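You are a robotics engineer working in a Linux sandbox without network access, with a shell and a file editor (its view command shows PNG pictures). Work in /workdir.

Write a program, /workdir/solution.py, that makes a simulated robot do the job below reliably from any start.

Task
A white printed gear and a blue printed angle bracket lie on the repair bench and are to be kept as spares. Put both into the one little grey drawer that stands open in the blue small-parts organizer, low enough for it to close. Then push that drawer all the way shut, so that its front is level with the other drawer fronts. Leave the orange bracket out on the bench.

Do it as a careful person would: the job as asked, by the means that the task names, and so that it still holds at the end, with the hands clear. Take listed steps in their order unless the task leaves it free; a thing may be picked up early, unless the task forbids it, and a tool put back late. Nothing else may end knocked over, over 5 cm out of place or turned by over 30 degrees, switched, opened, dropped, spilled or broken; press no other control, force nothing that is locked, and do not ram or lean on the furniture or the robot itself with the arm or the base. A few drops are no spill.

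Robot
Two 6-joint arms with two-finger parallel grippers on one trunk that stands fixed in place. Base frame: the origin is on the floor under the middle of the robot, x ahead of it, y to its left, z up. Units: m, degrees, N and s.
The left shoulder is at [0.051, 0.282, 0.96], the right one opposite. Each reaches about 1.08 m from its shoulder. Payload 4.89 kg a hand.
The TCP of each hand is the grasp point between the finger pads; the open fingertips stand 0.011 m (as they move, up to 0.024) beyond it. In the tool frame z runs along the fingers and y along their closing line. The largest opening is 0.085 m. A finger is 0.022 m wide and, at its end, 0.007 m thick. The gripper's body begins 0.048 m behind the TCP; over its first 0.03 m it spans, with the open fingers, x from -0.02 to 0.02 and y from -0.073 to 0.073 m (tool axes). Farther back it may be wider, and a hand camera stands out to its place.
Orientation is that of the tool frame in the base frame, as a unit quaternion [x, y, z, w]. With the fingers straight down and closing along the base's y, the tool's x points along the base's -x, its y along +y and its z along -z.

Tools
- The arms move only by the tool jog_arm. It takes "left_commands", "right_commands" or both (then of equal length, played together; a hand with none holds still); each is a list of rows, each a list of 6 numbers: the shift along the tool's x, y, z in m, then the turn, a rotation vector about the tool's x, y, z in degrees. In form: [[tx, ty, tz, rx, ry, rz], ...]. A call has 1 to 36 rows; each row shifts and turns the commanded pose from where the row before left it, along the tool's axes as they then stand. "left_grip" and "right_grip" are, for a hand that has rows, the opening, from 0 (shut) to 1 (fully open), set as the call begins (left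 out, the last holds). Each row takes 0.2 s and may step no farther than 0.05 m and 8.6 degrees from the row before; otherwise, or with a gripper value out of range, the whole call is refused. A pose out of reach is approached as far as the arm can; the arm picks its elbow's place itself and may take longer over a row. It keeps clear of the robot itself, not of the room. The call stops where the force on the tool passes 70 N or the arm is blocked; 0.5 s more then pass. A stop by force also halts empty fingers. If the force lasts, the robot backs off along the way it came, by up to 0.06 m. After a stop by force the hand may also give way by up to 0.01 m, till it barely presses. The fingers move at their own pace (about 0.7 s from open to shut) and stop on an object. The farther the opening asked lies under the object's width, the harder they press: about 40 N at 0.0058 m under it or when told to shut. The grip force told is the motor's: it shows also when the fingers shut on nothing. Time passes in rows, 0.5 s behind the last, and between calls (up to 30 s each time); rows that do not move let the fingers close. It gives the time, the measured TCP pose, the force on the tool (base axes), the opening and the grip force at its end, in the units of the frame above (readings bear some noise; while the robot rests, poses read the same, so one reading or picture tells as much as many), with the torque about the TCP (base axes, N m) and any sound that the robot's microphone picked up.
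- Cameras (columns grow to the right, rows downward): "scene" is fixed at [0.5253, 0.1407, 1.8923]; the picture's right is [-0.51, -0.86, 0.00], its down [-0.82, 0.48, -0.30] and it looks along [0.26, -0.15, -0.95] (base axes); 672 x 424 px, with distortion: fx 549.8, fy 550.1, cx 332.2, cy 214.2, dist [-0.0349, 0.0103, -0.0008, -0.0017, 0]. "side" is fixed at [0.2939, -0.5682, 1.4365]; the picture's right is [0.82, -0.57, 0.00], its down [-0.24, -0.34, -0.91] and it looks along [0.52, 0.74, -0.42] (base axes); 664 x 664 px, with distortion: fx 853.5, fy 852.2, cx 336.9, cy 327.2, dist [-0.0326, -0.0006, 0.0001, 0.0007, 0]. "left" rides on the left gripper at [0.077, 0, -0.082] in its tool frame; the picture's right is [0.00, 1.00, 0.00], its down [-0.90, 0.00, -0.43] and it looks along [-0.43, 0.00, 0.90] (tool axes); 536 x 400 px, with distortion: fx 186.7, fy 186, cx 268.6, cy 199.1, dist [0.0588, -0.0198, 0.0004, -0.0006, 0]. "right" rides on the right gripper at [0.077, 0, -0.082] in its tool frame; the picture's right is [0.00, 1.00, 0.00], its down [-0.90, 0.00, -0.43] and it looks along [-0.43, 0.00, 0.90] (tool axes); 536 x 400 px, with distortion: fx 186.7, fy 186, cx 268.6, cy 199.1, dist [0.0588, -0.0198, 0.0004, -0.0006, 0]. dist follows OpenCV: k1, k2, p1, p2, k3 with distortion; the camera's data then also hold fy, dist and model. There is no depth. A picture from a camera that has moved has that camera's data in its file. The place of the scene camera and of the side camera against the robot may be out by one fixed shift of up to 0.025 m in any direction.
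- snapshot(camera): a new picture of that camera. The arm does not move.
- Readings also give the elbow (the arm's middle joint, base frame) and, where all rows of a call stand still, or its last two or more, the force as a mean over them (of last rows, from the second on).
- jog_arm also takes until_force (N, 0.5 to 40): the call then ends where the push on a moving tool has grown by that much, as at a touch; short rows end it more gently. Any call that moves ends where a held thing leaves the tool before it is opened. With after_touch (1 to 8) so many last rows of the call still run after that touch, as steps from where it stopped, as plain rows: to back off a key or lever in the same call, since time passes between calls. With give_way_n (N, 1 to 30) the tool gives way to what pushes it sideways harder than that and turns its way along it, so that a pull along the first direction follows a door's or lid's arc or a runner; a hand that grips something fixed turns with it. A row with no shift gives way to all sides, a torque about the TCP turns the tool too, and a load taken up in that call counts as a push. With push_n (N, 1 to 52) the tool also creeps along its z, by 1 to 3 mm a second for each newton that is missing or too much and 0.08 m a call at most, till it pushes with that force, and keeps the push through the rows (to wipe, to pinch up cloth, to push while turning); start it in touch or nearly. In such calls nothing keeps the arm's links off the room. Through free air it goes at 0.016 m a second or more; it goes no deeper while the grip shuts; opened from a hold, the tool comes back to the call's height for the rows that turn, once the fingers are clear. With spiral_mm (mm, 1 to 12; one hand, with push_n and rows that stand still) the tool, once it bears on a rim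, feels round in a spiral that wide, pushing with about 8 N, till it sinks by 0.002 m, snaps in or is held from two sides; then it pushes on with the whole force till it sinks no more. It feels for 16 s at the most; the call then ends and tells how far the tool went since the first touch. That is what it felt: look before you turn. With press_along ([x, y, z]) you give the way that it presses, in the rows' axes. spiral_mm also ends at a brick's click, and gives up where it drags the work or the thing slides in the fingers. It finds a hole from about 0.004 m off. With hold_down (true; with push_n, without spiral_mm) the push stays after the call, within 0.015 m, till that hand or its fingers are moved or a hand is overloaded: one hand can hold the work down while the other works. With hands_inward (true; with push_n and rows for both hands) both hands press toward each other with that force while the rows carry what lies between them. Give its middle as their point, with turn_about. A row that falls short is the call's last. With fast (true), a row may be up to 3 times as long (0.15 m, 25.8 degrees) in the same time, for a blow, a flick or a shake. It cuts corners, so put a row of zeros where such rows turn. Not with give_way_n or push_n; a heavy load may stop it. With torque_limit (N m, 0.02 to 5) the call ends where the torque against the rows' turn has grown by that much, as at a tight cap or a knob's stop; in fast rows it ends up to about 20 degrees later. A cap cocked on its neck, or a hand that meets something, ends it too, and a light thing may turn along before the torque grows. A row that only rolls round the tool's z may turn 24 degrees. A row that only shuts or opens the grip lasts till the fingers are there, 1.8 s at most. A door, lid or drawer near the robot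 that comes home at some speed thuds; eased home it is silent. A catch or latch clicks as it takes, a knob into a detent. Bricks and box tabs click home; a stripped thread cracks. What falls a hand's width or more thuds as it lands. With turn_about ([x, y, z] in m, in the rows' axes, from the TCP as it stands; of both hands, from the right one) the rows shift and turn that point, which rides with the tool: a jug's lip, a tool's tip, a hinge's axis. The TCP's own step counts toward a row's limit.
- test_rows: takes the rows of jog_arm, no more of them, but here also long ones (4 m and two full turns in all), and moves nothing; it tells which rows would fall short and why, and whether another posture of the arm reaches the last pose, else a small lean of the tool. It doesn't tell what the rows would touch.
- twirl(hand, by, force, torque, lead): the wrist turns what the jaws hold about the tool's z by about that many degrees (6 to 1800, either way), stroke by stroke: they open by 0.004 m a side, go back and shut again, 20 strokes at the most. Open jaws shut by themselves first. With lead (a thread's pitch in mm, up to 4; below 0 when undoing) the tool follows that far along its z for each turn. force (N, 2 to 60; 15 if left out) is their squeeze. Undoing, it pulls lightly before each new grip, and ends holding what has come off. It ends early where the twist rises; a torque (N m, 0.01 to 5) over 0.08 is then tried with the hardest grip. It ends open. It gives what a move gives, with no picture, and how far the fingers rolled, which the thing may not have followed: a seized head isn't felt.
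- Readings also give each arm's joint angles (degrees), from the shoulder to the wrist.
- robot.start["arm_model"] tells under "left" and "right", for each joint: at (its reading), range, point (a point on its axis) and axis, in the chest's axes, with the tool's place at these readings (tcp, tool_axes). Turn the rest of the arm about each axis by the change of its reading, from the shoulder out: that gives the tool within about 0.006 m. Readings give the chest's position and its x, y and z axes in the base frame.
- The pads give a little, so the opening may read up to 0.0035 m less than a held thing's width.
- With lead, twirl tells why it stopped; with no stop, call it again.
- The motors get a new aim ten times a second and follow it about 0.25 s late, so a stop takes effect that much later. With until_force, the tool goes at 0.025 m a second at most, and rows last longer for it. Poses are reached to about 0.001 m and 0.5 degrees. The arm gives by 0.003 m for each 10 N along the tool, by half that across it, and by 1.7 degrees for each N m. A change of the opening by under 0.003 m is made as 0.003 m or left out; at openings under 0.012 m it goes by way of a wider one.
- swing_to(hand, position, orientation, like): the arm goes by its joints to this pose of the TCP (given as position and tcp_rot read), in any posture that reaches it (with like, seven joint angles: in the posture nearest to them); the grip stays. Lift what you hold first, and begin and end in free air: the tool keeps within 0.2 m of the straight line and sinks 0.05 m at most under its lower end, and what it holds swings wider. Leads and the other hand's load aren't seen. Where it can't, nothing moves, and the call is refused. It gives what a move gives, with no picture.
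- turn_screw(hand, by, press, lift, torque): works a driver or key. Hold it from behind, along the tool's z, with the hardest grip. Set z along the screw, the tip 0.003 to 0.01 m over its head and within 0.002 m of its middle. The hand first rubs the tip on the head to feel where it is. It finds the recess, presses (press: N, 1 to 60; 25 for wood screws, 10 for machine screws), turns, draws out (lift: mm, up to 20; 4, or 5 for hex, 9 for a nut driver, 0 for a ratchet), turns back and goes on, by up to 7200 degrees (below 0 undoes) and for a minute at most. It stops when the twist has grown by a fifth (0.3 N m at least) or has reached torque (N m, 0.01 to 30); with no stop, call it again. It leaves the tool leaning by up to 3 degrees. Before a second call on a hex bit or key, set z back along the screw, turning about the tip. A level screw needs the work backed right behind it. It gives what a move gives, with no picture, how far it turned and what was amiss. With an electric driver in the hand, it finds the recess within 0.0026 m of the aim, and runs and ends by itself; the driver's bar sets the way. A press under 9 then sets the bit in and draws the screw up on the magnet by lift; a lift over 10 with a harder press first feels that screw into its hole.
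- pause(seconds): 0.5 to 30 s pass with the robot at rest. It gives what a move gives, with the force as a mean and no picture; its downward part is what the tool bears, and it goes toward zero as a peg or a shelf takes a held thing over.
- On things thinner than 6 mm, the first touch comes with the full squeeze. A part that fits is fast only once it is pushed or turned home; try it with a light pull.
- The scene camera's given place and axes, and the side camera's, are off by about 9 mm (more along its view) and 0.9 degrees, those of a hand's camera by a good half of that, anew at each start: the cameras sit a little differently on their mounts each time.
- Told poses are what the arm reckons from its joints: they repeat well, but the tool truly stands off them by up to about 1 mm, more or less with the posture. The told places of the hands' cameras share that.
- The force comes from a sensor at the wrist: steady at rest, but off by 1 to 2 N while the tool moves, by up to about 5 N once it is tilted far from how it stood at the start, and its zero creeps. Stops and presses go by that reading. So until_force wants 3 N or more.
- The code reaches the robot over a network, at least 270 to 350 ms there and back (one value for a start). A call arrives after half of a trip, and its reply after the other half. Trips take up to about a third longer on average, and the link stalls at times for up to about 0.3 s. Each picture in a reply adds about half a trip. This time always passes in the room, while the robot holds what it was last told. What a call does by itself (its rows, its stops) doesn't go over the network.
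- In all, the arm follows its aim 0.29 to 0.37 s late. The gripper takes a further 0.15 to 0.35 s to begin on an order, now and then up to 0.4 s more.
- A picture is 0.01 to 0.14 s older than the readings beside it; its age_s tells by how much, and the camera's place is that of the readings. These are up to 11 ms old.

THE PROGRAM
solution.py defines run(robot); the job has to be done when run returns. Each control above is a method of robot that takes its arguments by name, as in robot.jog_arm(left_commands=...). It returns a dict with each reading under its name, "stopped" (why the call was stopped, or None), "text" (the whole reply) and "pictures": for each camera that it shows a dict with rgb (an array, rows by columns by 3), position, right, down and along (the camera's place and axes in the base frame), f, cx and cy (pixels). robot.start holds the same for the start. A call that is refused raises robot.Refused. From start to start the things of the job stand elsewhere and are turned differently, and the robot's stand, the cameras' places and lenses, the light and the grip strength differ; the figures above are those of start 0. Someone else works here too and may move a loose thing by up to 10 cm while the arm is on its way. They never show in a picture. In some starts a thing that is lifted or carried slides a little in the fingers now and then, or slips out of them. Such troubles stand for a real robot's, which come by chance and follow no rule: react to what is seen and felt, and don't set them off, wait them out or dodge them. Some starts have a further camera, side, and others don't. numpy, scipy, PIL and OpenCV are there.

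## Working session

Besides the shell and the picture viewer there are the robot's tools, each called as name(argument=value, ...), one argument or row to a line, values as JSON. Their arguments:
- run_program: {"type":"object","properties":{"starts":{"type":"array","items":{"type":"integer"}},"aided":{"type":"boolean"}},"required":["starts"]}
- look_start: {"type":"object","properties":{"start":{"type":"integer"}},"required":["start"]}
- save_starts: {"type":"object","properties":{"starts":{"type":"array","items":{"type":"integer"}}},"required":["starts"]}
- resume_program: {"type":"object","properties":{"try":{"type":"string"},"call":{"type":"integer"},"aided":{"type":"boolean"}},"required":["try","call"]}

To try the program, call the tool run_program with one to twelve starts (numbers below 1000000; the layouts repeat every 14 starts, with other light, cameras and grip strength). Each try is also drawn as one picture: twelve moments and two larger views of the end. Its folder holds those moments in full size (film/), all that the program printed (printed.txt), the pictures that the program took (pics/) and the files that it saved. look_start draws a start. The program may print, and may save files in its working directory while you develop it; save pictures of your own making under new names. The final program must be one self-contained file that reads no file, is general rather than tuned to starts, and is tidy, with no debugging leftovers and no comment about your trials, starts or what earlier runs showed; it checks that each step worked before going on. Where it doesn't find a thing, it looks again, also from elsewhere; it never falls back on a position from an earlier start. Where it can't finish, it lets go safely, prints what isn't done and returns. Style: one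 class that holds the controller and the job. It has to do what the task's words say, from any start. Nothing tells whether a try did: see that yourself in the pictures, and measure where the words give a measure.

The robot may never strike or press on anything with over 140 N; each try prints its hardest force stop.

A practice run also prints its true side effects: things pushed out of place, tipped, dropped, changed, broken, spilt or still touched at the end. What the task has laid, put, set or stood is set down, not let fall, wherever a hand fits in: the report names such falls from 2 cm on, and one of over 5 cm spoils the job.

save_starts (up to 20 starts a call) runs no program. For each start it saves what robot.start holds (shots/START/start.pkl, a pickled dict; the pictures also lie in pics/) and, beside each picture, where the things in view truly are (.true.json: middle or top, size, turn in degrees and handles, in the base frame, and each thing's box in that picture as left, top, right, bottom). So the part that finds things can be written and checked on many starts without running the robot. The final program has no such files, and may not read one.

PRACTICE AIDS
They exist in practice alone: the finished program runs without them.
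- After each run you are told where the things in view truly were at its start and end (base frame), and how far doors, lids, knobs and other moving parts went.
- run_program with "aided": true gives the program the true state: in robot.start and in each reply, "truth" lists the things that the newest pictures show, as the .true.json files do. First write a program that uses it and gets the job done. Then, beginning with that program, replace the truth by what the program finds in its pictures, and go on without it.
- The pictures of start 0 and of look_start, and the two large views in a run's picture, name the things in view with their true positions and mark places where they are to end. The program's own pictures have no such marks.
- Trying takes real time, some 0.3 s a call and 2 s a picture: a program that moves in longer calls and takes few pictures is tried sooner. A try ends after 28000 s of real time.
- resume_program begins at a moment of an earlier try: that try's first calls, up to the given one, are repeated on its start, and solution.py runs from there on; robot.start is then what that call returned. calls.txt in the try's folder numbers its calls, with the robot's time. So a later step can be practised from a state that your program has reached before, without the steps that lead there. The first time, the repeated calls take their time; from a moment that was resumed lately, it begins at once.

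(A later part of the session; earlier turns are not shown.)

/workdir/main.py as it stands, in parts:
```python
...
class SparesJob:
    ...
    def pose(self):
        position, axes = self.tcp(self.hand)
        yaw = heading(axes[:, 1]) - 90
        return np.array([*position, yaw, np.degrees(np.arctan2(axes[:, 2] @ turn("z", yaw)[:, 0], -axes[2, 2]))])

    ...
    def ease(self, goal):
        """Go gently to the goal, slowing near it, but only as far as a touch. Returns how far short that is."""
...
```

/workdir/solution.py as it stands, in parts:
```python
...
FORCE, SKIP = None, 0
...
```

run_program(
  starts=[1022,1023,1024,1025,1026,1027,1028,1029,1030,1031,1032,1033],
  aided=true,
)

```text
start 1022: the program ran to its end; ended at 182 s after 72 calls; force stops 0; side effects: none; picture: runs/025_start1022/film.png
truly, at the start (base frame, m): printed gear middle [0.77, 0.097, 0.909], turned 107.0 degrees; spare compartment top [0.984, 0.196, 0.908], turned -90.0 degrees; printed bracket middle [0.761, -0.164, 0.92], turned -175.0 degrees; spare drawer middle [0.997, 0.196, 0.925], slid to 0.13 (shut 0.0, open 0.16); pliers middle [0.718, 0.342, 0.908], turned -20.0 degrees; wire brush middle [0.693, -0.283, 0.918], turned 178.0 degrees; printed bracket middle [0.7, -0.1, 0.918], turned 180.0 degrees
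truly, at the end (base frame, m): printed gear middle [1.122, 0.197, 0.917], turned 121.0 degrees; spare compartment top [1.114, 0.196, 0.908], turned -90.0 degrees; printed bracket middle [1.064, 0.213, 0.926], turned -89.0 degrees; spare drawer middle [1.127, 0.196, 0.925], slid to -0.0 (shut 0.0, open 0.16); wire brush middle [0.693, -0.283, 0.918], turned 178.0 degrees; belt pulley middle [0.67, -0.56, 0.908], turned 180.0 degrees; ball bearing middle [0.7, -0.48, 0.903], turned 180.0 degrees; pliers middle [0.718, 0.342, 0.908], turned -20.0 degrees; cross screwdriver middle [0.7, 0.6, 0.915], turned -75.0 degrees
truly, parts that move: spare drawer slides from 0 (shut) to 160 (open) mm: 130 at the start, -0 to 130 on the way, -0 at the end; spring drawer slides from 0 (shut) to 160 (open) mm: 0 at the start, 0 to 0 on the way, 0 at the end; desiccant drawer slides from 0 (shut) to 160 (open) mm: 0 at the start, 0 to 0 on the way, 0 at the end; pulley drawer slides from 0 (shut) to 160 (open) mm: 0 at the start, 0 to 0 on the way, 0 at the end; board drawer slides from 0 (shut) to 160 (open) mm: 0 at the start, 0 to 0 on the way, 0 at the end; saver drawer slides from 0 (shut) to 160 (open) mm: 0 at the start, 0 to 0 on the way, 0 at the end; bearing drawer slides from 0 (shut) to 160 (open) mm: 0 at the start, 0 to 0 on the way, 0 at the end; thumbwheel drawer slides from 0 (shut) to 160 (open) mm: 0 at the start, 0 to 0 on the way, 0 at the end
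Done: the gear and the bracket are in the drawer, and it is shut.

start 1023: the program ran to its end; ended at 231 s after 85 calls; force stops 0; side effects: none; picture: runs/025_start1023/film.png
truly, at the start (base frame, m): printed gear middle [-0.014, 0.67, 0.909], turned 66.0 degrees; spare compartment top [0.004, 0.984, 0.908], turned 0.0 degrees; printed bracket middle [0.276, 0.68, 0.918], turned -151.0 degrees; spare drawer middle [0.004, 0.997, 0.925], slid to 0.13 (shut 0.0, open 0.16); printed bracket middle [0.189, 0.7, 0.918], turned -90.0 degrees; wire brush middle [0.483, 0.693, 0.918], turned -92.0 degrees
truly, at the end (base frame, m): printed gear middle [0.004, 1.122, 0.917], turned -51.0 degrees; printed bracket middle [0.021, 1.062, 0.926], turned -180.0 degrees; spare drawer middle [0.004, 1.127, 0.925], slid to -0.0 (shut 0.0, open 0.16); wire brush middle [0.483, 0.693, 0.918], turned -92.0 degrees
truly, parts that move: spare drawer slides from 0 (shut) to 160 (open) mm: 130 at the start, -0 to 130.7 on the way, -0 at the end; spring drawer slides from 0 (shut) to 160 (open) mm: 0 at the start, 0 to 0 on the way, 0 at the end; desiccant drawer slides from 0 (shut) to 160 (open) mm: 0 at the start, 0 to 0 on the way, 0 at the end; pulley drawer slides from 0 (shut) to 160 (open) mm: 0 at the start, 0 to 0 on the way, 0 at the end; board drawer slides from 0 (shut) to 160 (open) mm: 0 at the start, 0 to 0 on the way, 0 at the end; saver drawer slides from 0 (shut) to 160 (open) mm: 0 at the start, 0 to 0 on the way, 0 at the end; bearing drawer slides from 0 (shut) to 160 (open) mm: 0 at the start, 0 to 0 on the way, 0 at the end; thumbwheel drawer slides from 0 (shut) to 160 (open) mm: 0 at the start, 0 to 0 on the way, 0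 at the end
Done: the gear and the bracket are in the drawer, and it is shut.

start 1024: the program ran to its end; ended at 222 s after 87 calls; force stops 0; side effects: none; picture: runs/025_start1024/film.png
truly, at the start (base frame, m): printed gear middle [0.722, -0.112, 0.909], turned 156.0 degrees; spare compartment top [0.984, -0.054, 0.908], turned -90.0 degrees; printed bracket middle [0.627, -0.329, 0.918], turned 41.0 degrees; spare drawer middle [0.997, -0.054, 0.925], slid to 0.13 (shut 0.0, open 0.16); printed bracket middle [0.7, -0.435, 0.918], turned 180.0 degrees; wire brush middle [0.693, -0.533, 0.918], turned 178.0 degrees
truly, at the end (base frame, m): printed gear middle [1.122, -0.046, 0.917], turned 144.0 degrees; printed bracket middle [1.066, -0.07, 0.926], turned 91.0 degrees; spare drawer middle [1.127, -0.054, 0.925], slid to -0.0 (shut 0.0, open 0.16); wire brush middle [0.693, -0.533, 0.918], turned 178.0 degrees; printed bracket middle [0.7, -0.435, 0.918], turned 180.0 degrees; cross screwdriver middle [0.7, 0.35, 0.915], turned -75.0 degrees; hex key set middle [0.7, 0.6, 0.914], turned -90.0 degrees
truly, parts that move: spare drawer slides from 0 (shut) to 160 (open) mm: 130 at the start, -0 to 130 on the way, -0 at the end; spring drawer slides from 0 (shut) to 160 (open) mm: 0 at the start, 0 to 0 on the way, 0 at the end; desiccant drawer slides from 0 (shut) to 160 (open) mm: 0 at the start, 0 to 0 on the way, 0 at the end; pulley drawer slides from 0 (shut) to 160 (open) mm: 0 at the start, 0 to 0 on the way, 0 at the end; board drawer slides from 0 (shut) to 160 (open) mm: 0 at the start, 0 to 0 on the way, 0 at the end; saver drawer slides from 0 (shut) to 160 (open) mm: 0 at the start, 0 to 0 on the way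, 0 at the end; bearing drawer slides from 0 (shut) to 160 (open) mm: 0 at the start, 0 to 0 on the way, 0 at the end; thumbwheel drawer slides from 0 (shut) to 160 (open) mm: 0 at the start, 0 to 0 on the way, 0 at the end
Done: the gear and the bracket are in the drawer, and it is shut.

start 1025: the program ran to its end; ended at 224 s after 85 calls; force stops 0; side effects: none; picture: runs/025_start1025/film.png
truly, at the start (base frame, m): printed gear middle [0.701, -0.198, 0.909], turned -38.0 degrees; spare compartment top [1.034, -0.054, 0.908], turned -90.0 degrees; printed bracket middle [0.803, -0.193, 0.918], turned -121.0 degrees; spare drawer middle [1.047, -0.054, 0.925], slid to 0.13 (shut 0.0, open 0.16); new brass nozzle middle [0.74, -0.39, 0.904], turned 180.0 degrees; pliers middle [0.768, 0.092, 0.908], turned -20.0 degrees; printed bracket middle [0.75, -0.434, 0.918], turned 180.0 degrees
truly, at the end (base frame, m): printed gear middle [1.168, -0.055, 0.917], turned -36.0 degrees; printed bracket middle [1.114, -0.048, 0.926], turned -90.0 degrees; spare drawer middle [1.177, -0.054, 0.925], slid to -0.0 (shut 0.0, open 0.16); wire brush middle [0.743, -0.533, 0.918], turned 178.0 degrees; printed bracket middle [0.75, -0.434, 0.918], turned 180.0 degrees; new brass nozzle middle [0.74, -0.39, 0.904], turned 180.0 degrees; cross screwdriver middle [0.75, 0.35, 0.915], turned -75.0 degrees
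truly, parts that move: spare drawer slides from 0 (shut) to 160 (open) mm: 130 at the start, -0 to 130 on the way, -0 at the end; spring drawer slides from 0 (shut) to 160 (open) mm: 0 at the start, 0 to 0 on the way, 0 at the end; pulley drawer slides from 0 (shut) to 160 (open) mm: 0 at the start, 0 to 0 on the way, 0 at the end; desiccant drawer slides from 0 (shut) to 160 (open) mm: 0 at the start, 0 to 0 on the way, 0 at the end; board drawer slides from 0 (shut) to 160 (open) mm: 0 at the start, 0 to 0 on the way, 0 at the end; saver drawer slides from 0 (shut) to 160 (open) mm: 0 at the start, 0 to 0 on the way, 0 at the end; bearing drawer slides from 0 (shut) to 160 (open) mm: 0 at the start, 0 to 0 on the way, 0 at the end; thumbwheel drawer slides from 0 (shut) to 160 (open) mm: 0 at the start, 0 to 0 on the way, 0 at the end
Done: the gear and the bracket are in the drawer, and it is shut.

start 1026: the program ran to its end; ended at 253 s after 100 calls; force stops 0; side effects: none; picture: runs/025_start1026/film.png
truly, at the start (base frame, m): printed gear middle [0.603, 0.037, 0.909], turned 14.0 degrees; spare compartment top [0.934, 0.146, 0.908], turned -90.0 degrees; printed bracket middle [0.698, 0.0, 0.918], turned 69.0 degrees; spare drawer middle [0.947, 0.146, 0.925], slid to 0.13 (shut 0.0, open 0.16); pliers middle [0.668, 0.293, 0.908], turned -20.0 degrees; printed bracket middle [0.62, -0.1, 0.918], turned -180.0 degrees; cross screwdriver middle [0.65, 0.55, 0.915], turned -75.0 degrees
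truly, at the end (base frame, m): printed gear middle [1.069, 0.147, 0.917], turned 39.0 degrees; printed bracket middle [1.015, 0.13, 0.926], turned 90.0 degrees; spare drawer middle [1.077, 0.146, 0.925], slid to -0.0 (shut 0.0, open 0.16); wire brush middle [0.643, -0.333, 0.918], turned 178.0 degrees; ball bearing middle [0.65, -0.53, 0.903], turned -180.0 degrees; cross screwdriver middle [0.65, 0.55, 0.915], turned -75.0 degrees; pliers middle [0.668, 0.293, 0.908], turned -20.0 degrees; belt pulley middle [0.62, -0.61, 0.908], turned -180.0 degrees
truly, parts that move: spare drawer slides from 0 (shut) to 160 (open) mm: 130 at the start, -0 to 130 on the way, -0 at the end; spring drawer slides from 0 (shut) to 160 (open) mm: 0 at the start, 0 to 0 on the way, 0 at the end; desiccant drawer slides from 0 (shut) to 160 (open) mm: 0 at the start, 0 to 0 on the way, 0 at the end; pulley drawer slides from 0 (shut) to 160 (open) mm: 0 at the start, 0 to 0 on the way, 0 at the end; board drawer slides from 0 (shut) to 160 (open) mm: 0 at the start, 0 to 0 on the way, 0 at the end; saver drawer slides from 0 (shut) to 160 (open) mm: 0 at the start, 0 to 0 on the way, 0 at the end; bearing drawer slides from 0 (shut) to 160 (open) mm: 0 at the start, 0 to 0 on the way, 0 at the end; thumbwheel drawer slides from 0 (shut) to 160 (open) mm: 0 at the start, 0 to 0 on the way, 0 at the end
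Done: the gear and the bracket are in the drawer, and it is shut.

start 1027: the program ran to its end; ended at 290 s after 112 calls; force stops 0; side effects: none; picture: runs/025_start1027/film.png
truly, at the start (base frame, m): printed gear middle [0.729, -0.127, 0.909], turned 66.0 degrees; spare compartment top [0.934, -0.054, 0.908], turned -90.0 degrees; printed bracket middle [0.644, -0.144, 0.918], turned -119.0 degrees; spare drawer middle [0.947, -0.054, 0.925], slid to 0.13 (shut 0.0, open 0.16); printed bracket middle [0.698, -0.3, 0.918], turned 180.0 degrees; pliers middle [0.668, 0.092, 0.908], turned -20.0 degrees; wire brush middle [0.643, -0.533, 0.918], turned 178.0 degrees; cross screwdriver middle [0.65, 0.35, 0.915], turned -75.0 degrees
truly, at the end (base frame, m): printed gear middle [1.068, -0.055, 0.917], turned 69.0 degrees; spare compartment top [1.064, -0.054, 0.908], turned -90.0 degrees; printed bracket middle [1.026, -0.071, 0.928], turned 160.0 degrees; spare drawer middle [1.077, -0.054, 0.925], slid to -0.0 (shut 0.0, open 0.16); wire brush middle [0.643, -0.533, 0.918], turned 178.0 degrees; cross screwdriver middle [0.65, 0.35, 0.915], turned -75.0 degrees; hex key set middle [0.65, 0.6, 0.914], turned -90.0 degrees; printed bracket middle [0.698, -0.3, 0.918], turned 180.0 degrees
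truly, parts that move: spare drawer slides from 0 (shut) to 160 (open) mm: 130 at the start, -0 to 130 on the way, -0 at the end; spring drawer slides from 0 (shut) to 160 (open) mm: 0 at the start, 0 to 0 on the way, 0 at the end; pulley drawer slides from 0 (shut) to 160 (open) mm: 0 at the start, 0 to 0 on the way, 0 at the end; desiccant drawer slides from 0 (shut) to 160 (open) mm: 0 at the start, 0 to 0 on the way, 0 at the end; board drawer slides from 0 (shut) to 160 (open) mm: 0 at the start, 0 to 0 on the way, 0 at the end; saver drawer slides from 0 (shut) to 160 (open) mm: 0 at the start, 0 to 0 on the way, 0 at the end; bearing drawer slides from 0 (shut) to 160 (open) mm: 0 at the start, 0 to 0 on the way, 0 at the end; thumbwheel drawer slides from 0 (shut) to 160 (open) mm: 0 at the start, 0 to 0 on the way, 0 at the end
Done: the gear and the bracket are in the drawer, and it is shut.

start 1028: the program ran to its end; ended at 195 s after 72 calls; force stops 0; side effects: none; picture: runs/025_start1028/film.png
truly, at the start (base frame, m): printed gear middle [0.833, 0.243, 0.909], turned 92.0 degrees; spare compartment top [1.084, 0.296, 0.908], turned -90.0 degrees; printed bracket middle [0.8, -0.149, 0.918], turned 173.0 degrees; spare drawer middle [1.097, 0.296, 0.925], slid to 0.13 (shut 0.0, open 0.16); wire brush middle [0.794, -0.184, 0.918], turned 178.0 degrees
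truly, at the end (base frame, m): printed gear middle [1.222, 0.296, 0.917], turned 92.0 degrees; printed bracket middle [1.165, 0.311, 0.926], turned -89.0 degrees; spare drawer middle [1.227, 0.296, 0.925], slid to -0.0 (shut 0.0, open 0.16); belt pulley middle [0.77, -0.46, 0.908], turned 180.0 degrees
truly, parts that move: spare drawer slides from 0 (shut) to 160 (open) mm: 130 at the start, -0 to 130.1 on the way, -0 at the end; spring drawer slides from 0 (shut) to 160 (open) mm: 0 at the start, 0 to 0 on the way, 0 at the end; desiccant drawer slides from 0 (shut) to 160 (open) mm: 0 at the start, 0 to 0 on the way, 0 at the end; pulley drawer slides from 0 (shut) to 160 (open) mm: 0 at the start, 0 to 0 on the way, 0 at the end; board drawer slides from 0 (shut) to 160 (open) mm: 0 at the start, 0 to 0 on the way, 0 at the end; saver drawer slides from 0 (shut) to 160 (open) mm: 0 at the start, 0 to 0 on the way, 0 at the end; bearing drawer slides from 0 (shut) to 160 (open) mm: 0 at the start, 0 to 0 on the way, 0 at the end; thumbwheel drawer slides from 0 (shut) to 160 (open) mm: 0 at the start, 0 to 0 on the way, 0 at the end
Done: the gear and the bracket are in the drawer, and it is shut.

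start 1029: the program ran to its end; ended at 240 s after 85 calls; force stops 0; side effects: none; picture: runs/025_start1029/film.png
truly, at the start (base frame, m): printed gear middle [0.765, 0.002, 0.909], turned 166.0 degrees; spare compartment top [1.034, -0.054, 0.908], turned -90.0 degrees; printed bracket middle [0.677, -0.371, 0.918], turned -156.0 degrees; spare drawer middle [1.047, -0.054, 0.925], slid to 0.13 (shut 0.0, open 0.16)
truly, at the end (base frame, m): printed gear middle [1.171, -0.054, 0.917], turned 136.0 degrees; printed bracket middle [1.112, -0.047, 0.926], turned -92.0 degrees; spare drawer middle [1.177, -0.054, 0.925], slid to -0.0 (shut 0.0, open 0.16); printed bracket middle [0.678, -0.3, 0.918], turned -180.0 degrees; wire brush middle [0.743, -0.533, 0.918], turned 178.0 degrees; new brass nozzle middle [0.74, -0.39, 0.904], turned -180.0 degrees; cross screwdriver middle [0.75, 0.35, 0.915], turned -75.0 degrees
truly, parts that move: spare drawer slides from 0 (shut) to 160 (open) mm: 130 at the start, -0 to 130 on the way, -0 at the end; spring drawer slides from 0 (shut) to 160 (open) mm: 0 at the start, 0 to 0 on the way, 0 at the end; desiccant drawer slides from 0 (shut) to 160 (open) mm: 0 at the start, 0 to 0 on the way, 0 at the end; pulley drawer slides from 0 (shut) to 160 (open) mm: 0 at the start, 0 to 0 on the way, 0 at the end; board drawer slides from 0 (shut) to 160 (open) mm: 0 at the start, 0 to 0 on the way, 0 at the end; saver drawer slides from 0 (shut) to 160 (open) mm: 0 at the start, 0 to 0 on the way, 0 at the end; bearing drawer slides from 0 (shut) to 160 (open) mm: 0 at the start, 0 to 0 on the way, 0 at the end; thumbwheel drawer slides from 0 (shut) to 160 (open) mm: 0 at the start, 0 to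 0 on the way, 0 at the end
Done: the gear and the bracket are in the drawer, and it is shut.

start 1030: the program ran to its end; ended at 192 s after 72 calls; force stops 0; side effects: none; picture: runs/025_start1030/film.png
truly, at the start (base frame, m): printed gear middle [0.625, -0.071, 0.909], turned 139.0 degrees; spare compartment top [0.934, -0.004, 0.908], turned -90.0 degrees; printed bracket middle [0.717, -0.164, 0.918], turned -140.0 degrees; spare drawer middle [0.947, -0.004, 0.925], slid to 0.13 (shut 0.0, open 0.16); printed bracket middle [0.697, -0.25, 0.918], turned 180.0 degrees; pliers middle [0.668, 0.142, 0.908], turned -20.0 degrees; wire brush middle [0.643, -0.483, 0.918], turned 178.0 degrees; cross screwdriver middle [0.65, 0.4, 0.915], turned -75.0 degrees
truly, at the end (base frame, m): printed gear middle [1.071, -0.005, 0.917], turned 125.0 degrees; spare compartment top [1.064, -0.004, 0.908], turned -90.0 degrees; printed bracket middle [1.012, 0.011, 0.926], turned -90.0 degrees; spare drawer middle [1.077, -0.004, 0.925], slid to -0.0 (shut 0.0, open 0.16); wire brush middle [0.643, -0.483, 0.918], turned 178.0 degrees; cross screwdriver middle [0.65, 0.4, 0.915], turned -75.0 degrees; printed bracket middle [0.697, -0.25, 0.918], turned 180.0 degrees; hex key set middle [0.65, 0.65, 0.914], turned -90.0 degrees
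truly, parts that move: spare drawer slides from 0 (shut) to 160 (open) mm: 130 at the start, -0 to 130 on the way, -0 at the end; spring drawer slides from 0 (shut) to 160 (open) mm: 0 at the start, 0 to 0 on the way, 0 at the end; pulley drawer slides from 0 (shut) to 160 (open) mm: 0 at the start, 0 to 0 on the way, 0 at the end; desiccant drawer slides from 0 (shut) to 160 (open) mm: 0 at the start, 0 to 0 on the way, 0 at the end; board drawer slides from 0 (shut) to 160 (open) mm: 0 at the start, 0 to 0 on the way, 0 at the end; saver drawer slides from 0 (shut) to 160 (open) mm: 0 at the start, 0 to 0 on the way, 0 at the end; bearing drawer slides from 0 (shut) to 160 (open) mm: 0 at the start, 0 to 0 on the way, 0 at the end; thumbwheel drawer slides from 0 (shut) to 160 (open) mm: 0 at the start, 0 to 0 on the way, 0 at the end
Done: the gear and the bracket are in the drawer, and it is shut.

start 1031: the program ran to its end; ended at 195 s after 72 calls; force stops 0; side effects: none; picture: runs/025_start1031/film.png
truly, at the start (base frame, m): printed gear middle [0.638, -0.076, 0.909], turned -28.0 degrees; spare compartment top [0.984, -0.054, 0.908], turned -90.0 degrees; printed bracket middle [0.692, -0.161, 0.918], turned -169.0 degrees; spare drawer middle [0.997, -0.054, 0.925], slid to 0.13 (shut 0.0, open 0.16); pliers middle [0.718, 0.092, 0.908], turned -20.0 degrees; printed bracket middle [0.732, -0.3, 0.918], turned 180.0 degrees; new brass nozzle middle [0.69, -0.39, 0.904], turned 180.0 degrees
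truly, at the end (base frame, m): printed gear middle [1.12, -0.046, 0.917], turned -34.0 degrees; spare compartment top [1.114, -0.054, 0.908], turned -90.0 degrees; printed bracket middle [1.065, -0.036, 0.926], turned -90.0 degrees; spare drawer middle [1.127, -0.054, 0.925], slid to -0.0 (shut 0.0, open 0.16); wire brush middle [0.693, -0.533, 0.918], turned 178.0 degrees; cross screwdriver middle [0.7, 0.35, 0.915], turned -75.0 degrees; new brass nozzle middle [0.69, -0.39, 0.904], turned 180.0 degrees; worn brass nozzle middle [0.8, -0.47, 0.974], turned -90.0 degrees; printed bracket middle [0.732, -0.3, 0.918], turned 180.0 degrees; hex key set middle [0.7, 0.6, 0.914], turned -90.0 degrees
truly, parts that move: spare drawer slides from 0 (shut) to 160 (open) mm: 130 at the start, -0 to 130 on the way, -0 at the end; spring drawer slides from 0 (shut) to 160 (open) mm: 0 at the start, 0 to 0 on the way, 0 at the end; desiccant drawer slides from 0 (shut) to 160 (open) mm: 0 at the start, 0 to 0 on the way, 0 at the end; pulley drawer slides from 0 (shut) to 160 (open) mm: 0 at the start, 0 to 0 on the way, 0 at the end; board drawer slides from 0 (shut) to 160 (open) mm: 0 at the start, 0 to 0 on the way, 0 at the end; saver drawer slides from 0 (shut) to 160 (open) mm: 0 at the start, 0 to 0 on the way, 0 at the end; bearing drawer slides from 0 (shut) to 160 (open) mm: 0 at the start, 0 to 0 on the way, 0 at the end; thumbwheel drawer slides from 0 (shut) to 160 (open) mm: 0 at the start, 0 to 0 on the way, 0 at the end
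Done: the gear and the bracket are in the drawer, and it is shut.

start 1032: the program ran to its end; ended at 247 s after 92 calls; force stops 0; side effects: none; picture: runs/025_start1032/film.png
truly, at the start (base frame, m): printed gear middle [0.628, -0.05, 0.909], turned -86.0 degrees; spare compartment top [0.984, -0.004, 0.908], turned -90.0 degrees; printed bracket middle [0.742, -0.304, 0.918], turned -79.0 degrees; spare drawer middle [0.997, -0.004, 0.925], slid to 0.13 (shut 0.0, open 0.16); printed bracket middle [0.661, -0.25, 0.918], turned 180.0 degrees; pliers middle [0.718, 0.142, 0.908], turned -20.0 degrees; new brass nozzle middle [0.69, -0.34, 0.904], turned 180.0 degrees; cross screwdriver middle [0.7, 0.4, 0.915], turned -75.0 degrees; wire brush middle [0.693, -0.483, 0.918], turned 178.0 degrees; worn brass nozzle middle [0.8, -0.42, 0.974], turned -90.0 degrees
truly, at the end (base frame, m): printed gear middle [1.122, 0.003, 0.917], turned -92.0 degrees; spare compartment top [1.114, -0.004, 0.908], turned -90.0 degrees; printed bracket middle [1.067, 0.012, 0.926], turned -91.0 degrees; spare drawer middle [1.127, -0.004, 0.925], slid to -0.0 (shut 0.0, open 0.16); wire brush middle [0.693, -0.483, 0.918], turned 178.0 degrees; cross screwdriver middle [0.7, 0.4, 0.915], turned -75.0 degrees; new brass nozzle middle [0.69, -0.34, 0.904], turned 180.0 degrees; printed bracket middle [0.661, -0.25, 0.918], turned 180.0 degrees; worn brass nozzle middle [0.8, -0.42, 0.974], turned -90.0 degrees
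truly, parts that move: spare drawer slides from 0 (shut) to 160 (open) mm: 130 at the start, -0 to 130 on the way, -0 at the end; spring drawer slides from 0 (shut) to 160 (open) mm: 0 at the start, 0 to 0 on the way, 0 at the end; pulley drawer slides from 0 (shut) to 160 (open) mm: 0 at the start, 0 to 0 on the way, 0 at the end; desiccant drawer slides from 0 (shut) to 160 (open) mm: 0 at the start, 0 to 0 on the way, 0 at the end; board drawer slides from 0 (shut) to 160 (open) mm: 0 at the start, 0 to 0 on the way, 0 at the end; saver drawer slides from 0 (shut) to 160 (open) mm: 0 at the start, 0 to 0 on the way, 0 at the end; bearing drawer slides from 0 (shut) to 160 (open) mm: 0 at the start, 0 to 0 on the way, 0 at the end; thumbwheel drawer slides from 0 (shut) to 160 (open) mm: 0 at the start, 0 to 0 on the way, 0 at the end
Done: the gear and the bracket are in the drawer, and it is shut.

start 1033: the program ran to its end; ended at 192 s after 72 calls; force stops 0; side effects: none; picture: runs/025_start1033/film.png
truly, at the start (base frame, m): printed gear middle [0.659, -0.075, 0.909], turned 149.0 degrees; spare compartment top [0.984, -0.004, 0.908], turned -90.0 degrees; printed bracket middle [0.754, -0.086, 0.918], turned 157.0 degrees; spare drawer middle [0.997, -0.004, 0.925], slid to 0.13 (shut 0.0, open 0.16); printed bracket middle [0.66, -0.25, 0.918], turned 180.0 degrees; wire brush middle [0.693, -0.483, 0.918], turned 178.0 degrees
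truly, at the end (base frame, m): printed gear middle [1.118, 0.002, 0.917], turned 146.0 degrees; spare compartment top [1.114, -0.004, 0.908], turned -90.0 degrees; printed bracket middle [1.064, -0.021, 0.926], turned 91.0 degrees; spare drawer middle [1.127, -0.004, 0.925], slid to -0.0 (shut 0.0, open 0.16); wire brush middle [0.693, -0.483, 0.918], turned 178.0 degrees; cross screwdriver middle [0.7, 0.4, 0.915], turned -75.0 degrees; printed bracket middle [0.66, -0.25, 0.918], turned 180.0 degrees
truly, parts that move: spare drawer slides from 0 (shut) to 160 (open) mm: 130 at the start, -0 to 130 on the way, -0 at the end; spring drawer slides from 0 (shut) to 160 (open) mm: 0 at the start, 0 to 0 on the way, 0 at the end; desiccant drawer slides from 0 (shut) to 160 (open) mm: 0 at the start, 0 to 0 on the way, 0 at the end; pulley drawer slides from 0 (shut) to 160 (open) mm: 0 at the start, 0 to 0 on the way, 0 at the end; board drawer slides from 0 (shut) to 160 (open) mm: 0 at the start, 0 to 0 on the way, 0 at the end; saver drawer slides from 0 (shut) to 160 (open) mm: 0 at the start, 0 to 0 on the way, 0 at the end; bearing drawer slides from 0 (shut) to 160 (open) mm: 0 at the start, 0 to 0 on the way, 0 at the end; thumbwheel drawer slides from 0 (shut) to 160 (open) mm: 0 at the start, 0 to 0 on the way, 0 at the end
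Done: the gear and the bracket are in the drawer, and it is shut.
```

```bash
cd /workdir; cp main.py solution.py; grep -c "leant\|blocked\|Error\|NO VIEW" runs/025*/out.txt | grep -v ":0"; cat > ev.sh <<'E'
for d in "$@"; do echo "=== $d"; grep -E "^(FIT.*None|PLAN|still_there False|NO VIEW|Trace guess [1-9])|left the tool|leant|blocked|heard|Error|pick/ease.*STOP" $d/out.txt | sed -E 's/np.float64//g; s/array//g; s/ +/ /g; s/stopped in row ([0-9]+) \([a-z]+ hand\): /r\1 /; s/the force on the tool changed by as much as was asked.*/FORCE/; s/; the commanded pose[^[]*//' | cut -c1-150; done
E
bash ev.sh runs/025_start102{3,4,5,6,7,9} runs/025_start1032
```

```text
=== runs/025_start1023
PLAN ('left', ([ -0.011, 0.67 , 0.935, 210. , 10. ]), 0.018, (1.06), '->', ([0.083, 0. , 0.047]), 0, (25.0), (1.29)) 4.8s
PLAN ('left', ([ 0.254, 0.664, 0.944, -241.364, 10. ]), 0.008, (0.43), '->', ([0.031, 0.01 , 0.052]), 0, (10.0), (0.87)) 1.6s
still_there False [[0.307, 0.739, 0.918], [0.189, 0.7, 0.918]]
PLAN ('left', ([ 0.282, 0.729, 0.945, -244.943, 15. ]), 0.008, (0.16), '->', ([0.036, 0.01 , 0.053]), 0, (15.0), (0.87)) 2.0s
=== runs/025_start1024
PLAN ('right', ([ 0.718, -0.114, 0.936, 15. , 15. ]), 0.018, (0.98), '->', ([0.082, 0.006, 0.048]), 10, (30.0), (1.46)) 2.5s
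KIND r4 the held thing left the tool
 [59] r carry/carry/travel/move 9 [ 0.8023 -0.0881 1.0225 12.7651 21.238 ] J 14.8 w 0.0 F [-0.2, -0.6, 0.2] STOP r4 the held thing left the tool
PLAN ('right', ([ 0.75 , -0.106, 0.936, 15. , 15. ]), 0.018, (0.98), '->', ([0.082, 0.006, 0.048]), 10, (30.0), (1.46)) 2.7s
PLAN ('right', ([ 0.647, -0.313, 0.945, -49.125, 15. ]), 0.008, (0.24), '->', ([0.034, 0.01 , 0.054]), 0, (20.0), (2.03)) 1.8s
=== runs/025_start1025
PLAN ('right', ([ 0.697, -0.2 , 0.936, 15. , 20. ]), 0.018, (2.06), '->', ([ 0.076, -0. , 0.049]), 0, (45.0), (2.83)) 2.7s
still_there False [[0.73, -0.286, 0.909]]
PLAN ('right', ([ 0.726, -0.287, 0.936, 0. , 20. ]), 0.018, (2.06), '->', ([0.076, 0. , 0.049]), 0, (45.0), (2.83)) 2.6s
PLAN ('right', ([ 0.789, -0.215, 0.945, -31.436, 30. ]), 0.008, (0.64), '->', ([ 0.032, -0.018, 0.059]), 0, (30.0), (4.57)) 2.4s
=== runs/025_start1026
PLAN ('left', ([ 0.601, 0.039, 0.935, -30. , 10. ]), 0.018, (0.55), '->', ([ 0.083, -0. , 0.047]), 0, (25.0), (1.29)) 4.1s
KIND heard: thud
KIND r7 the held thing left the tool
 [61] l carry/carry/travel/move 11 [ 0.7808 0.1057 1.0242 -11.1101 18.9296] J 14.2 w 0.0 F [-0.6, -0.4, -0.9] STOP r7 the held thing left the tool['he
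PLAN ('left', ([ 0.738, 0.085, 0.935, -15. , 10. ]), 0.018, (0.56), '->', ([0.083, 0. , 0.047]), 0, (25.0), (1.29)) 4.1s
still_there False [[0.674, 0.155, 0.909]]
PLAN ('left', ([ 0.672, 0.156, 0.935, -15. , 10. ]), 0.018, (0.55), '->', ([0.083, 0. , 0.047]), 0, (25.0), (1.29)) 4.3s
PLAN ('left', ([ 0.71 , 0.024, 0.944, -21.366, 15. ]), 0.008, (0.1), '->', ([0.036, 0.01 , 0.053]), 0, (15.0), (1.23)) 1.5s
 [239] l traced/shut_drawer/push_drawer/move 22 {'until_force': 7} [ 0.9347 0.1461 0.9347 -0.1919 29.907 ] J 10.4 w 0.0 F [-1.1, -0.7, -1.1] STOP r12 
=== runs/025_start1027
PLAN ('right', ([ 0.725, -0.129, 0.935, 15. , 10. ]), 0.018, (0.55), '->', ([ 0.083, -0. , 0.047]), 0, (25.0), (1.28)) 3.5s
still_there False [[0.704, -0.182, 0.909]]
PLAN ('right', ([ 0.701, -0.183, 0.935, 0. , 10. ]), 0.018, (0.55), '->', ([0.083, 0. , 0.047]), 0, (25.0), (1.28)) 3.8s
PLAN ('right', ([ 0.632, -0.169, 0.944, -29.229, 15. ]), 0.008, (0.16), '->', ([ 0.036, -0.01 , 0.053]), 0, (15.0), (1.08)) 1.9s
KIND r10 the held thing left the tool
 [162] r carry/carry/travel/move 11 [ 0.8564 -0.0663 1.0368 0.0987 14.9319] J 16.3 w 0.0 F [0.4, 0.2, 0.3] STOP r10 the held thing left the tool
FIT bracket None true [([0.722, -0.028, 0.92], 170.0, 90), ([0.698, -0.3, 0.918], 180.0, 0)] 0.0s
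FIT bracket None true [([0.722, -0.028, 0.92], 170.0, 90)] 0.0s
PLAN ('right', ([ 0.721, -0.039, 0.944, -9.838, 15. ]), 0.016, (0.14), '->', ([ 0.043, -0.026, 0.058]), -20, (15.0), (7.92)) 4.7s
=== runs/025_start1029
PLAN ('right', ([ 0.761, -0. , 0.936, 15. , 20. ]), 0.018, (2.06), '->', ([ 0.076, -0. , 0.049]), 0, (45.0), (2.84)) 2.2s
still_there False [[0.711, 0.008, 0.909]]
PLAN ('right', ([ 0.707, 0.005, 0.936, 30. , 20. ]), 0.018, (2.06), '->', ([ 0.076, -0. , 0.049]), 0, (45.0), (2.84)) 2.5s
PLAN ('right', ([ 0.654, -0.383, 0.945, -66.353, 20. ]), 0.008, (0.9), '->', ([ 0.03 , -0.018, 0.056]), 0, (30.0), (4.67)) 4.3s
=== runs/025_start1032
PLAN ('right', ([ 0.623, -0.052, 0.935, 15. , 15. ]), 0.018, (1.17), '->', ([0.08 , 0.005, 0.048]), 10, (35.0), (1.94)) 2.5s
PLAN ('right', ([ 0.745, -0.331, 0.945, 10.459, 25. ]), 0.008, (0.35), '->', ([ 0.037, -0.01 , 0.053]), 0, (25.0), (2.67)) 2.5s
still_there False [[0.731, -0.388, 0.918], [0.661, -0.25, 0.918]]
PLAN ('right', ([ 0.731, -0.415, 0.945, 5.49 , 25. ]), 0.008, (0.36), '->', ([ 0.037, -0.01 , 0.053]), 0, (25.0), (2.67)) 2.4s
```

```bash
cd /workdir; grep -h "push_drawer" runs/025_start1026/out.txt | cut -c1-330 | sed -E 's/ +/ /g'; echo; grep "push_drawer.*heard" runs/*/out.txt | sed -E 's/ +/ /g; s/stopped in row/r/' | cut -c1-190; echo; grep -l "push_drawer" runs/*/out.txt | wc -l; grep -h "heard" runs/*/out.txt | grep -v "push_drawer\|KIND\|left the tool" | sed -E 's/ +/ /g' | cut -c1-120
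```

```text
 [220] l shut_drawer/push_drawer/travel/move 18 [ 0.7847 0.1462 1.0193 0.2512 30.2691] J 12.8 w 0.0 F [-0.2, 0.4, -1.2] 
 [224] l shut_drawer/push_drawer/ease/move 15 {'until_force': 5} [ 0.7854 0.146 0.9489 -0.2213 30.2688] J 12.7 w 0.0 F [0.0, -0.3, -1.1] 
 [227] l shut_drawer/push_drawer/ease/move 10 {'until_force': 3.5} [ 0.7853 0.1461 0.9345 0.3029 29.796 ] J 12.7 w 0.0 F [-0.5, 0.0, -1.5] 
 [233] l traced/shut_drawer/push_drawer/move 26 {'until_force': 15} [ 0.9144 0.1464 0.9334 0.2582 29.7986] J 10.7 w 0.0 F [-1.4, -0.3, -1.9] 
 [236] l traced/shut_drawer/push_drawer/move 8 {'until_force': 12} [ 0.9304 0.1462 0.9354 -0.2004 30.2698] J 10.3 w 0.0 F [-0.7, -0.1, -0.9] 
 [239] l traced/shut_drawer/push_drawer/move 22 {'until_force': 7} [ 0.9347 0.1461 0.9347 -0.1919 29.907 ] J 10.4 w 0.0 F [-1.1, -0.7, -1.1] STOP stopped in row 12 (left hand): the force on the tool changed by as much as was asked; the ['heard: thud']
 [241] l traced/shut_drawer/push_drawer/move 3 [ 0.8951 0.146 0.9361 0.3914 30.129 ] J 11.0 w 0.0 F [-0.3, -0.1, -1.5] 
 [243] l traced/shut_drawer/push_drawer/move 5 [ 0.8641 0.1463 1.0188 0.3914 30.129 ] J 11.4 w 0.0 F [-0.2, -0.1, -1.7] 

runs/007_start6/out.txt: [169] l attempt/shut_drawer/push_drawer/move 22 {'until_force': 7} [ 1.0841 0.2945 0.9304 0.4017 40.1331] w 0.0 F [-0.3, 0.4, -0.8] STOP r 13 (left hand): the force 
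runs/008_start21/out.txt: [176] r attempt/shut_drawer/push_drawer/move 21 {'until_force': 7} [ 1.0353 -0.0549 0.9281 -0.1059 44.7727] w 0.0 F [0.2, 0.6, -0.2] STOP r 12 (right hand): the for
runs/010_start2/out.txt: [247] r traced/shut_drawer/push_drawer/move 22 {'until_force': 7} [ 0.984 -0.0541 0.9324 0.1379 35.0237] w 0.0 F [-0.7, -0.4, -1.5] STOP r 16 (right hand): the force
runs/010_start5/out.txt: [335] r traced/shut_drawer/push_drawer/move 21 {'until_force': 7} [ 0.9339 -0.0521 0.9349 -0.2213 30.0177] w 0.0 F [-2.2, 0.0, -1.1] STOP r 12 (right hand): the forc
runs/013_start7/out.txt: [236] r traced/shut_drawer/push_drawer/move 22 {'until_force': 7} [ 1.0335 -0.0534 0.9285 0.0439 45.0283] w 0.0 F [0.1, 1.5, 1.7] STOP r 13 (right hand): the force o
runs/019_start220/out.txt: [265] r traced/shut_drawer/push_drawer/move 21 {'until_force': 7} [ 0.983 -0.0037 0.9314 0.0293 39.986 ] w 0.0 F [-1.5, -0.2, 0.3] STOP r 12 (right hand): the forc
runs/019_start253/out.txt: [178] l traced/shut_drawer/push_drawer/move 23 {'until_force': 7} [ 0.0046 0.9842 0.9353 -269.6083 29.6642] w 0.0 F [-0.6, -1.5, 0.9] STOP r 13 (left hand): the fo
runs/020_start219/out.txt: [198] r traced/shut_drawer/push_drawer/move 23 {'until_force': 7} [ 0.9836 -0.0541 0.9327 0. 35.0224] w 0.0 F [-0.2, 0.1, -0.2] STOP r 13 (right hand): the force o
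runs/025_start1026/out.txt: [239] l traced/shut_drawer/push_drawer/move 22 {'until_force': 7} [ 0.9347 0.1461 0.9347 -0.1919 29.907 ] J 10.4 w 0.0 F [-1.1, -0.7, -1.1] STOP r 12 (left hand):

71
 [162.7] push: stop=stopped in row 14 (left hand): the force on the tool changed by as much as was asked; the commanded 
 [125.1] push: stop=stopped in row 11 (left hand): the force on the tool changed by as much as was asked; the commanded 
 [58] l traced/stow/carry/grip 1 [ 0.8079 0.1183 1.0307 -11.4115 26.9419] w 0.0377 F [-0.3, -1.4, 0.4] ['heard: thud']
 [98] l traced/stow/carry/grip 1 [ 0.9373 0.1928 1.0322 -0.0395 40.348 ] w 0.0377 F [-1.4, -2.4, 1.0] ['heard: thud']
 [62] l traced/stow/carry/grip 1 [ -0.0025 0.8305 1.0319 -251.5191 29.0897] w 0.0377 F [0.2, 1.9, -0.4] ['heard: thud']
 [144] l traced/stow/carry/grip 1 [ 0.5223 0.5924 1.0223 45.0629 13.2352] w 0.068 F [0.2, 0.9, 0.0] ['heard: thud']
 [58] r traced/stow/carry/grip 1 [ 0.8257 -0.085 1.0315 7.9345 39.5732] w 0.038 F [-1.3, -2.1, -2.1] ['heard: thud']
 [151] r traced/stow/carry/grip 1 [ 0.9233 -0.0132 1.0315 11.1703 42.9354] w 0.0372 F [2.8, -1.7, -0.1] ['heard: thud']
 [213] l traced/stow/carry/grip 1 [ 0.5772 0.5935 1.0374 2.7893 18.7739] w 0.0281 F [0.0, 0.3, 0.8] ['heard: thud']
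 [96] r traced/stow/carry/grip 1 [ 0.984 -0.0535 1.0283 -0.2826 69.3175] w 0.0378 F [0.7, 2.7, 0.8] ['heard: thud']
```

```bash
cd /workdir; cmp solution.py main_final1.py && echo identical
```

```text
identical
```

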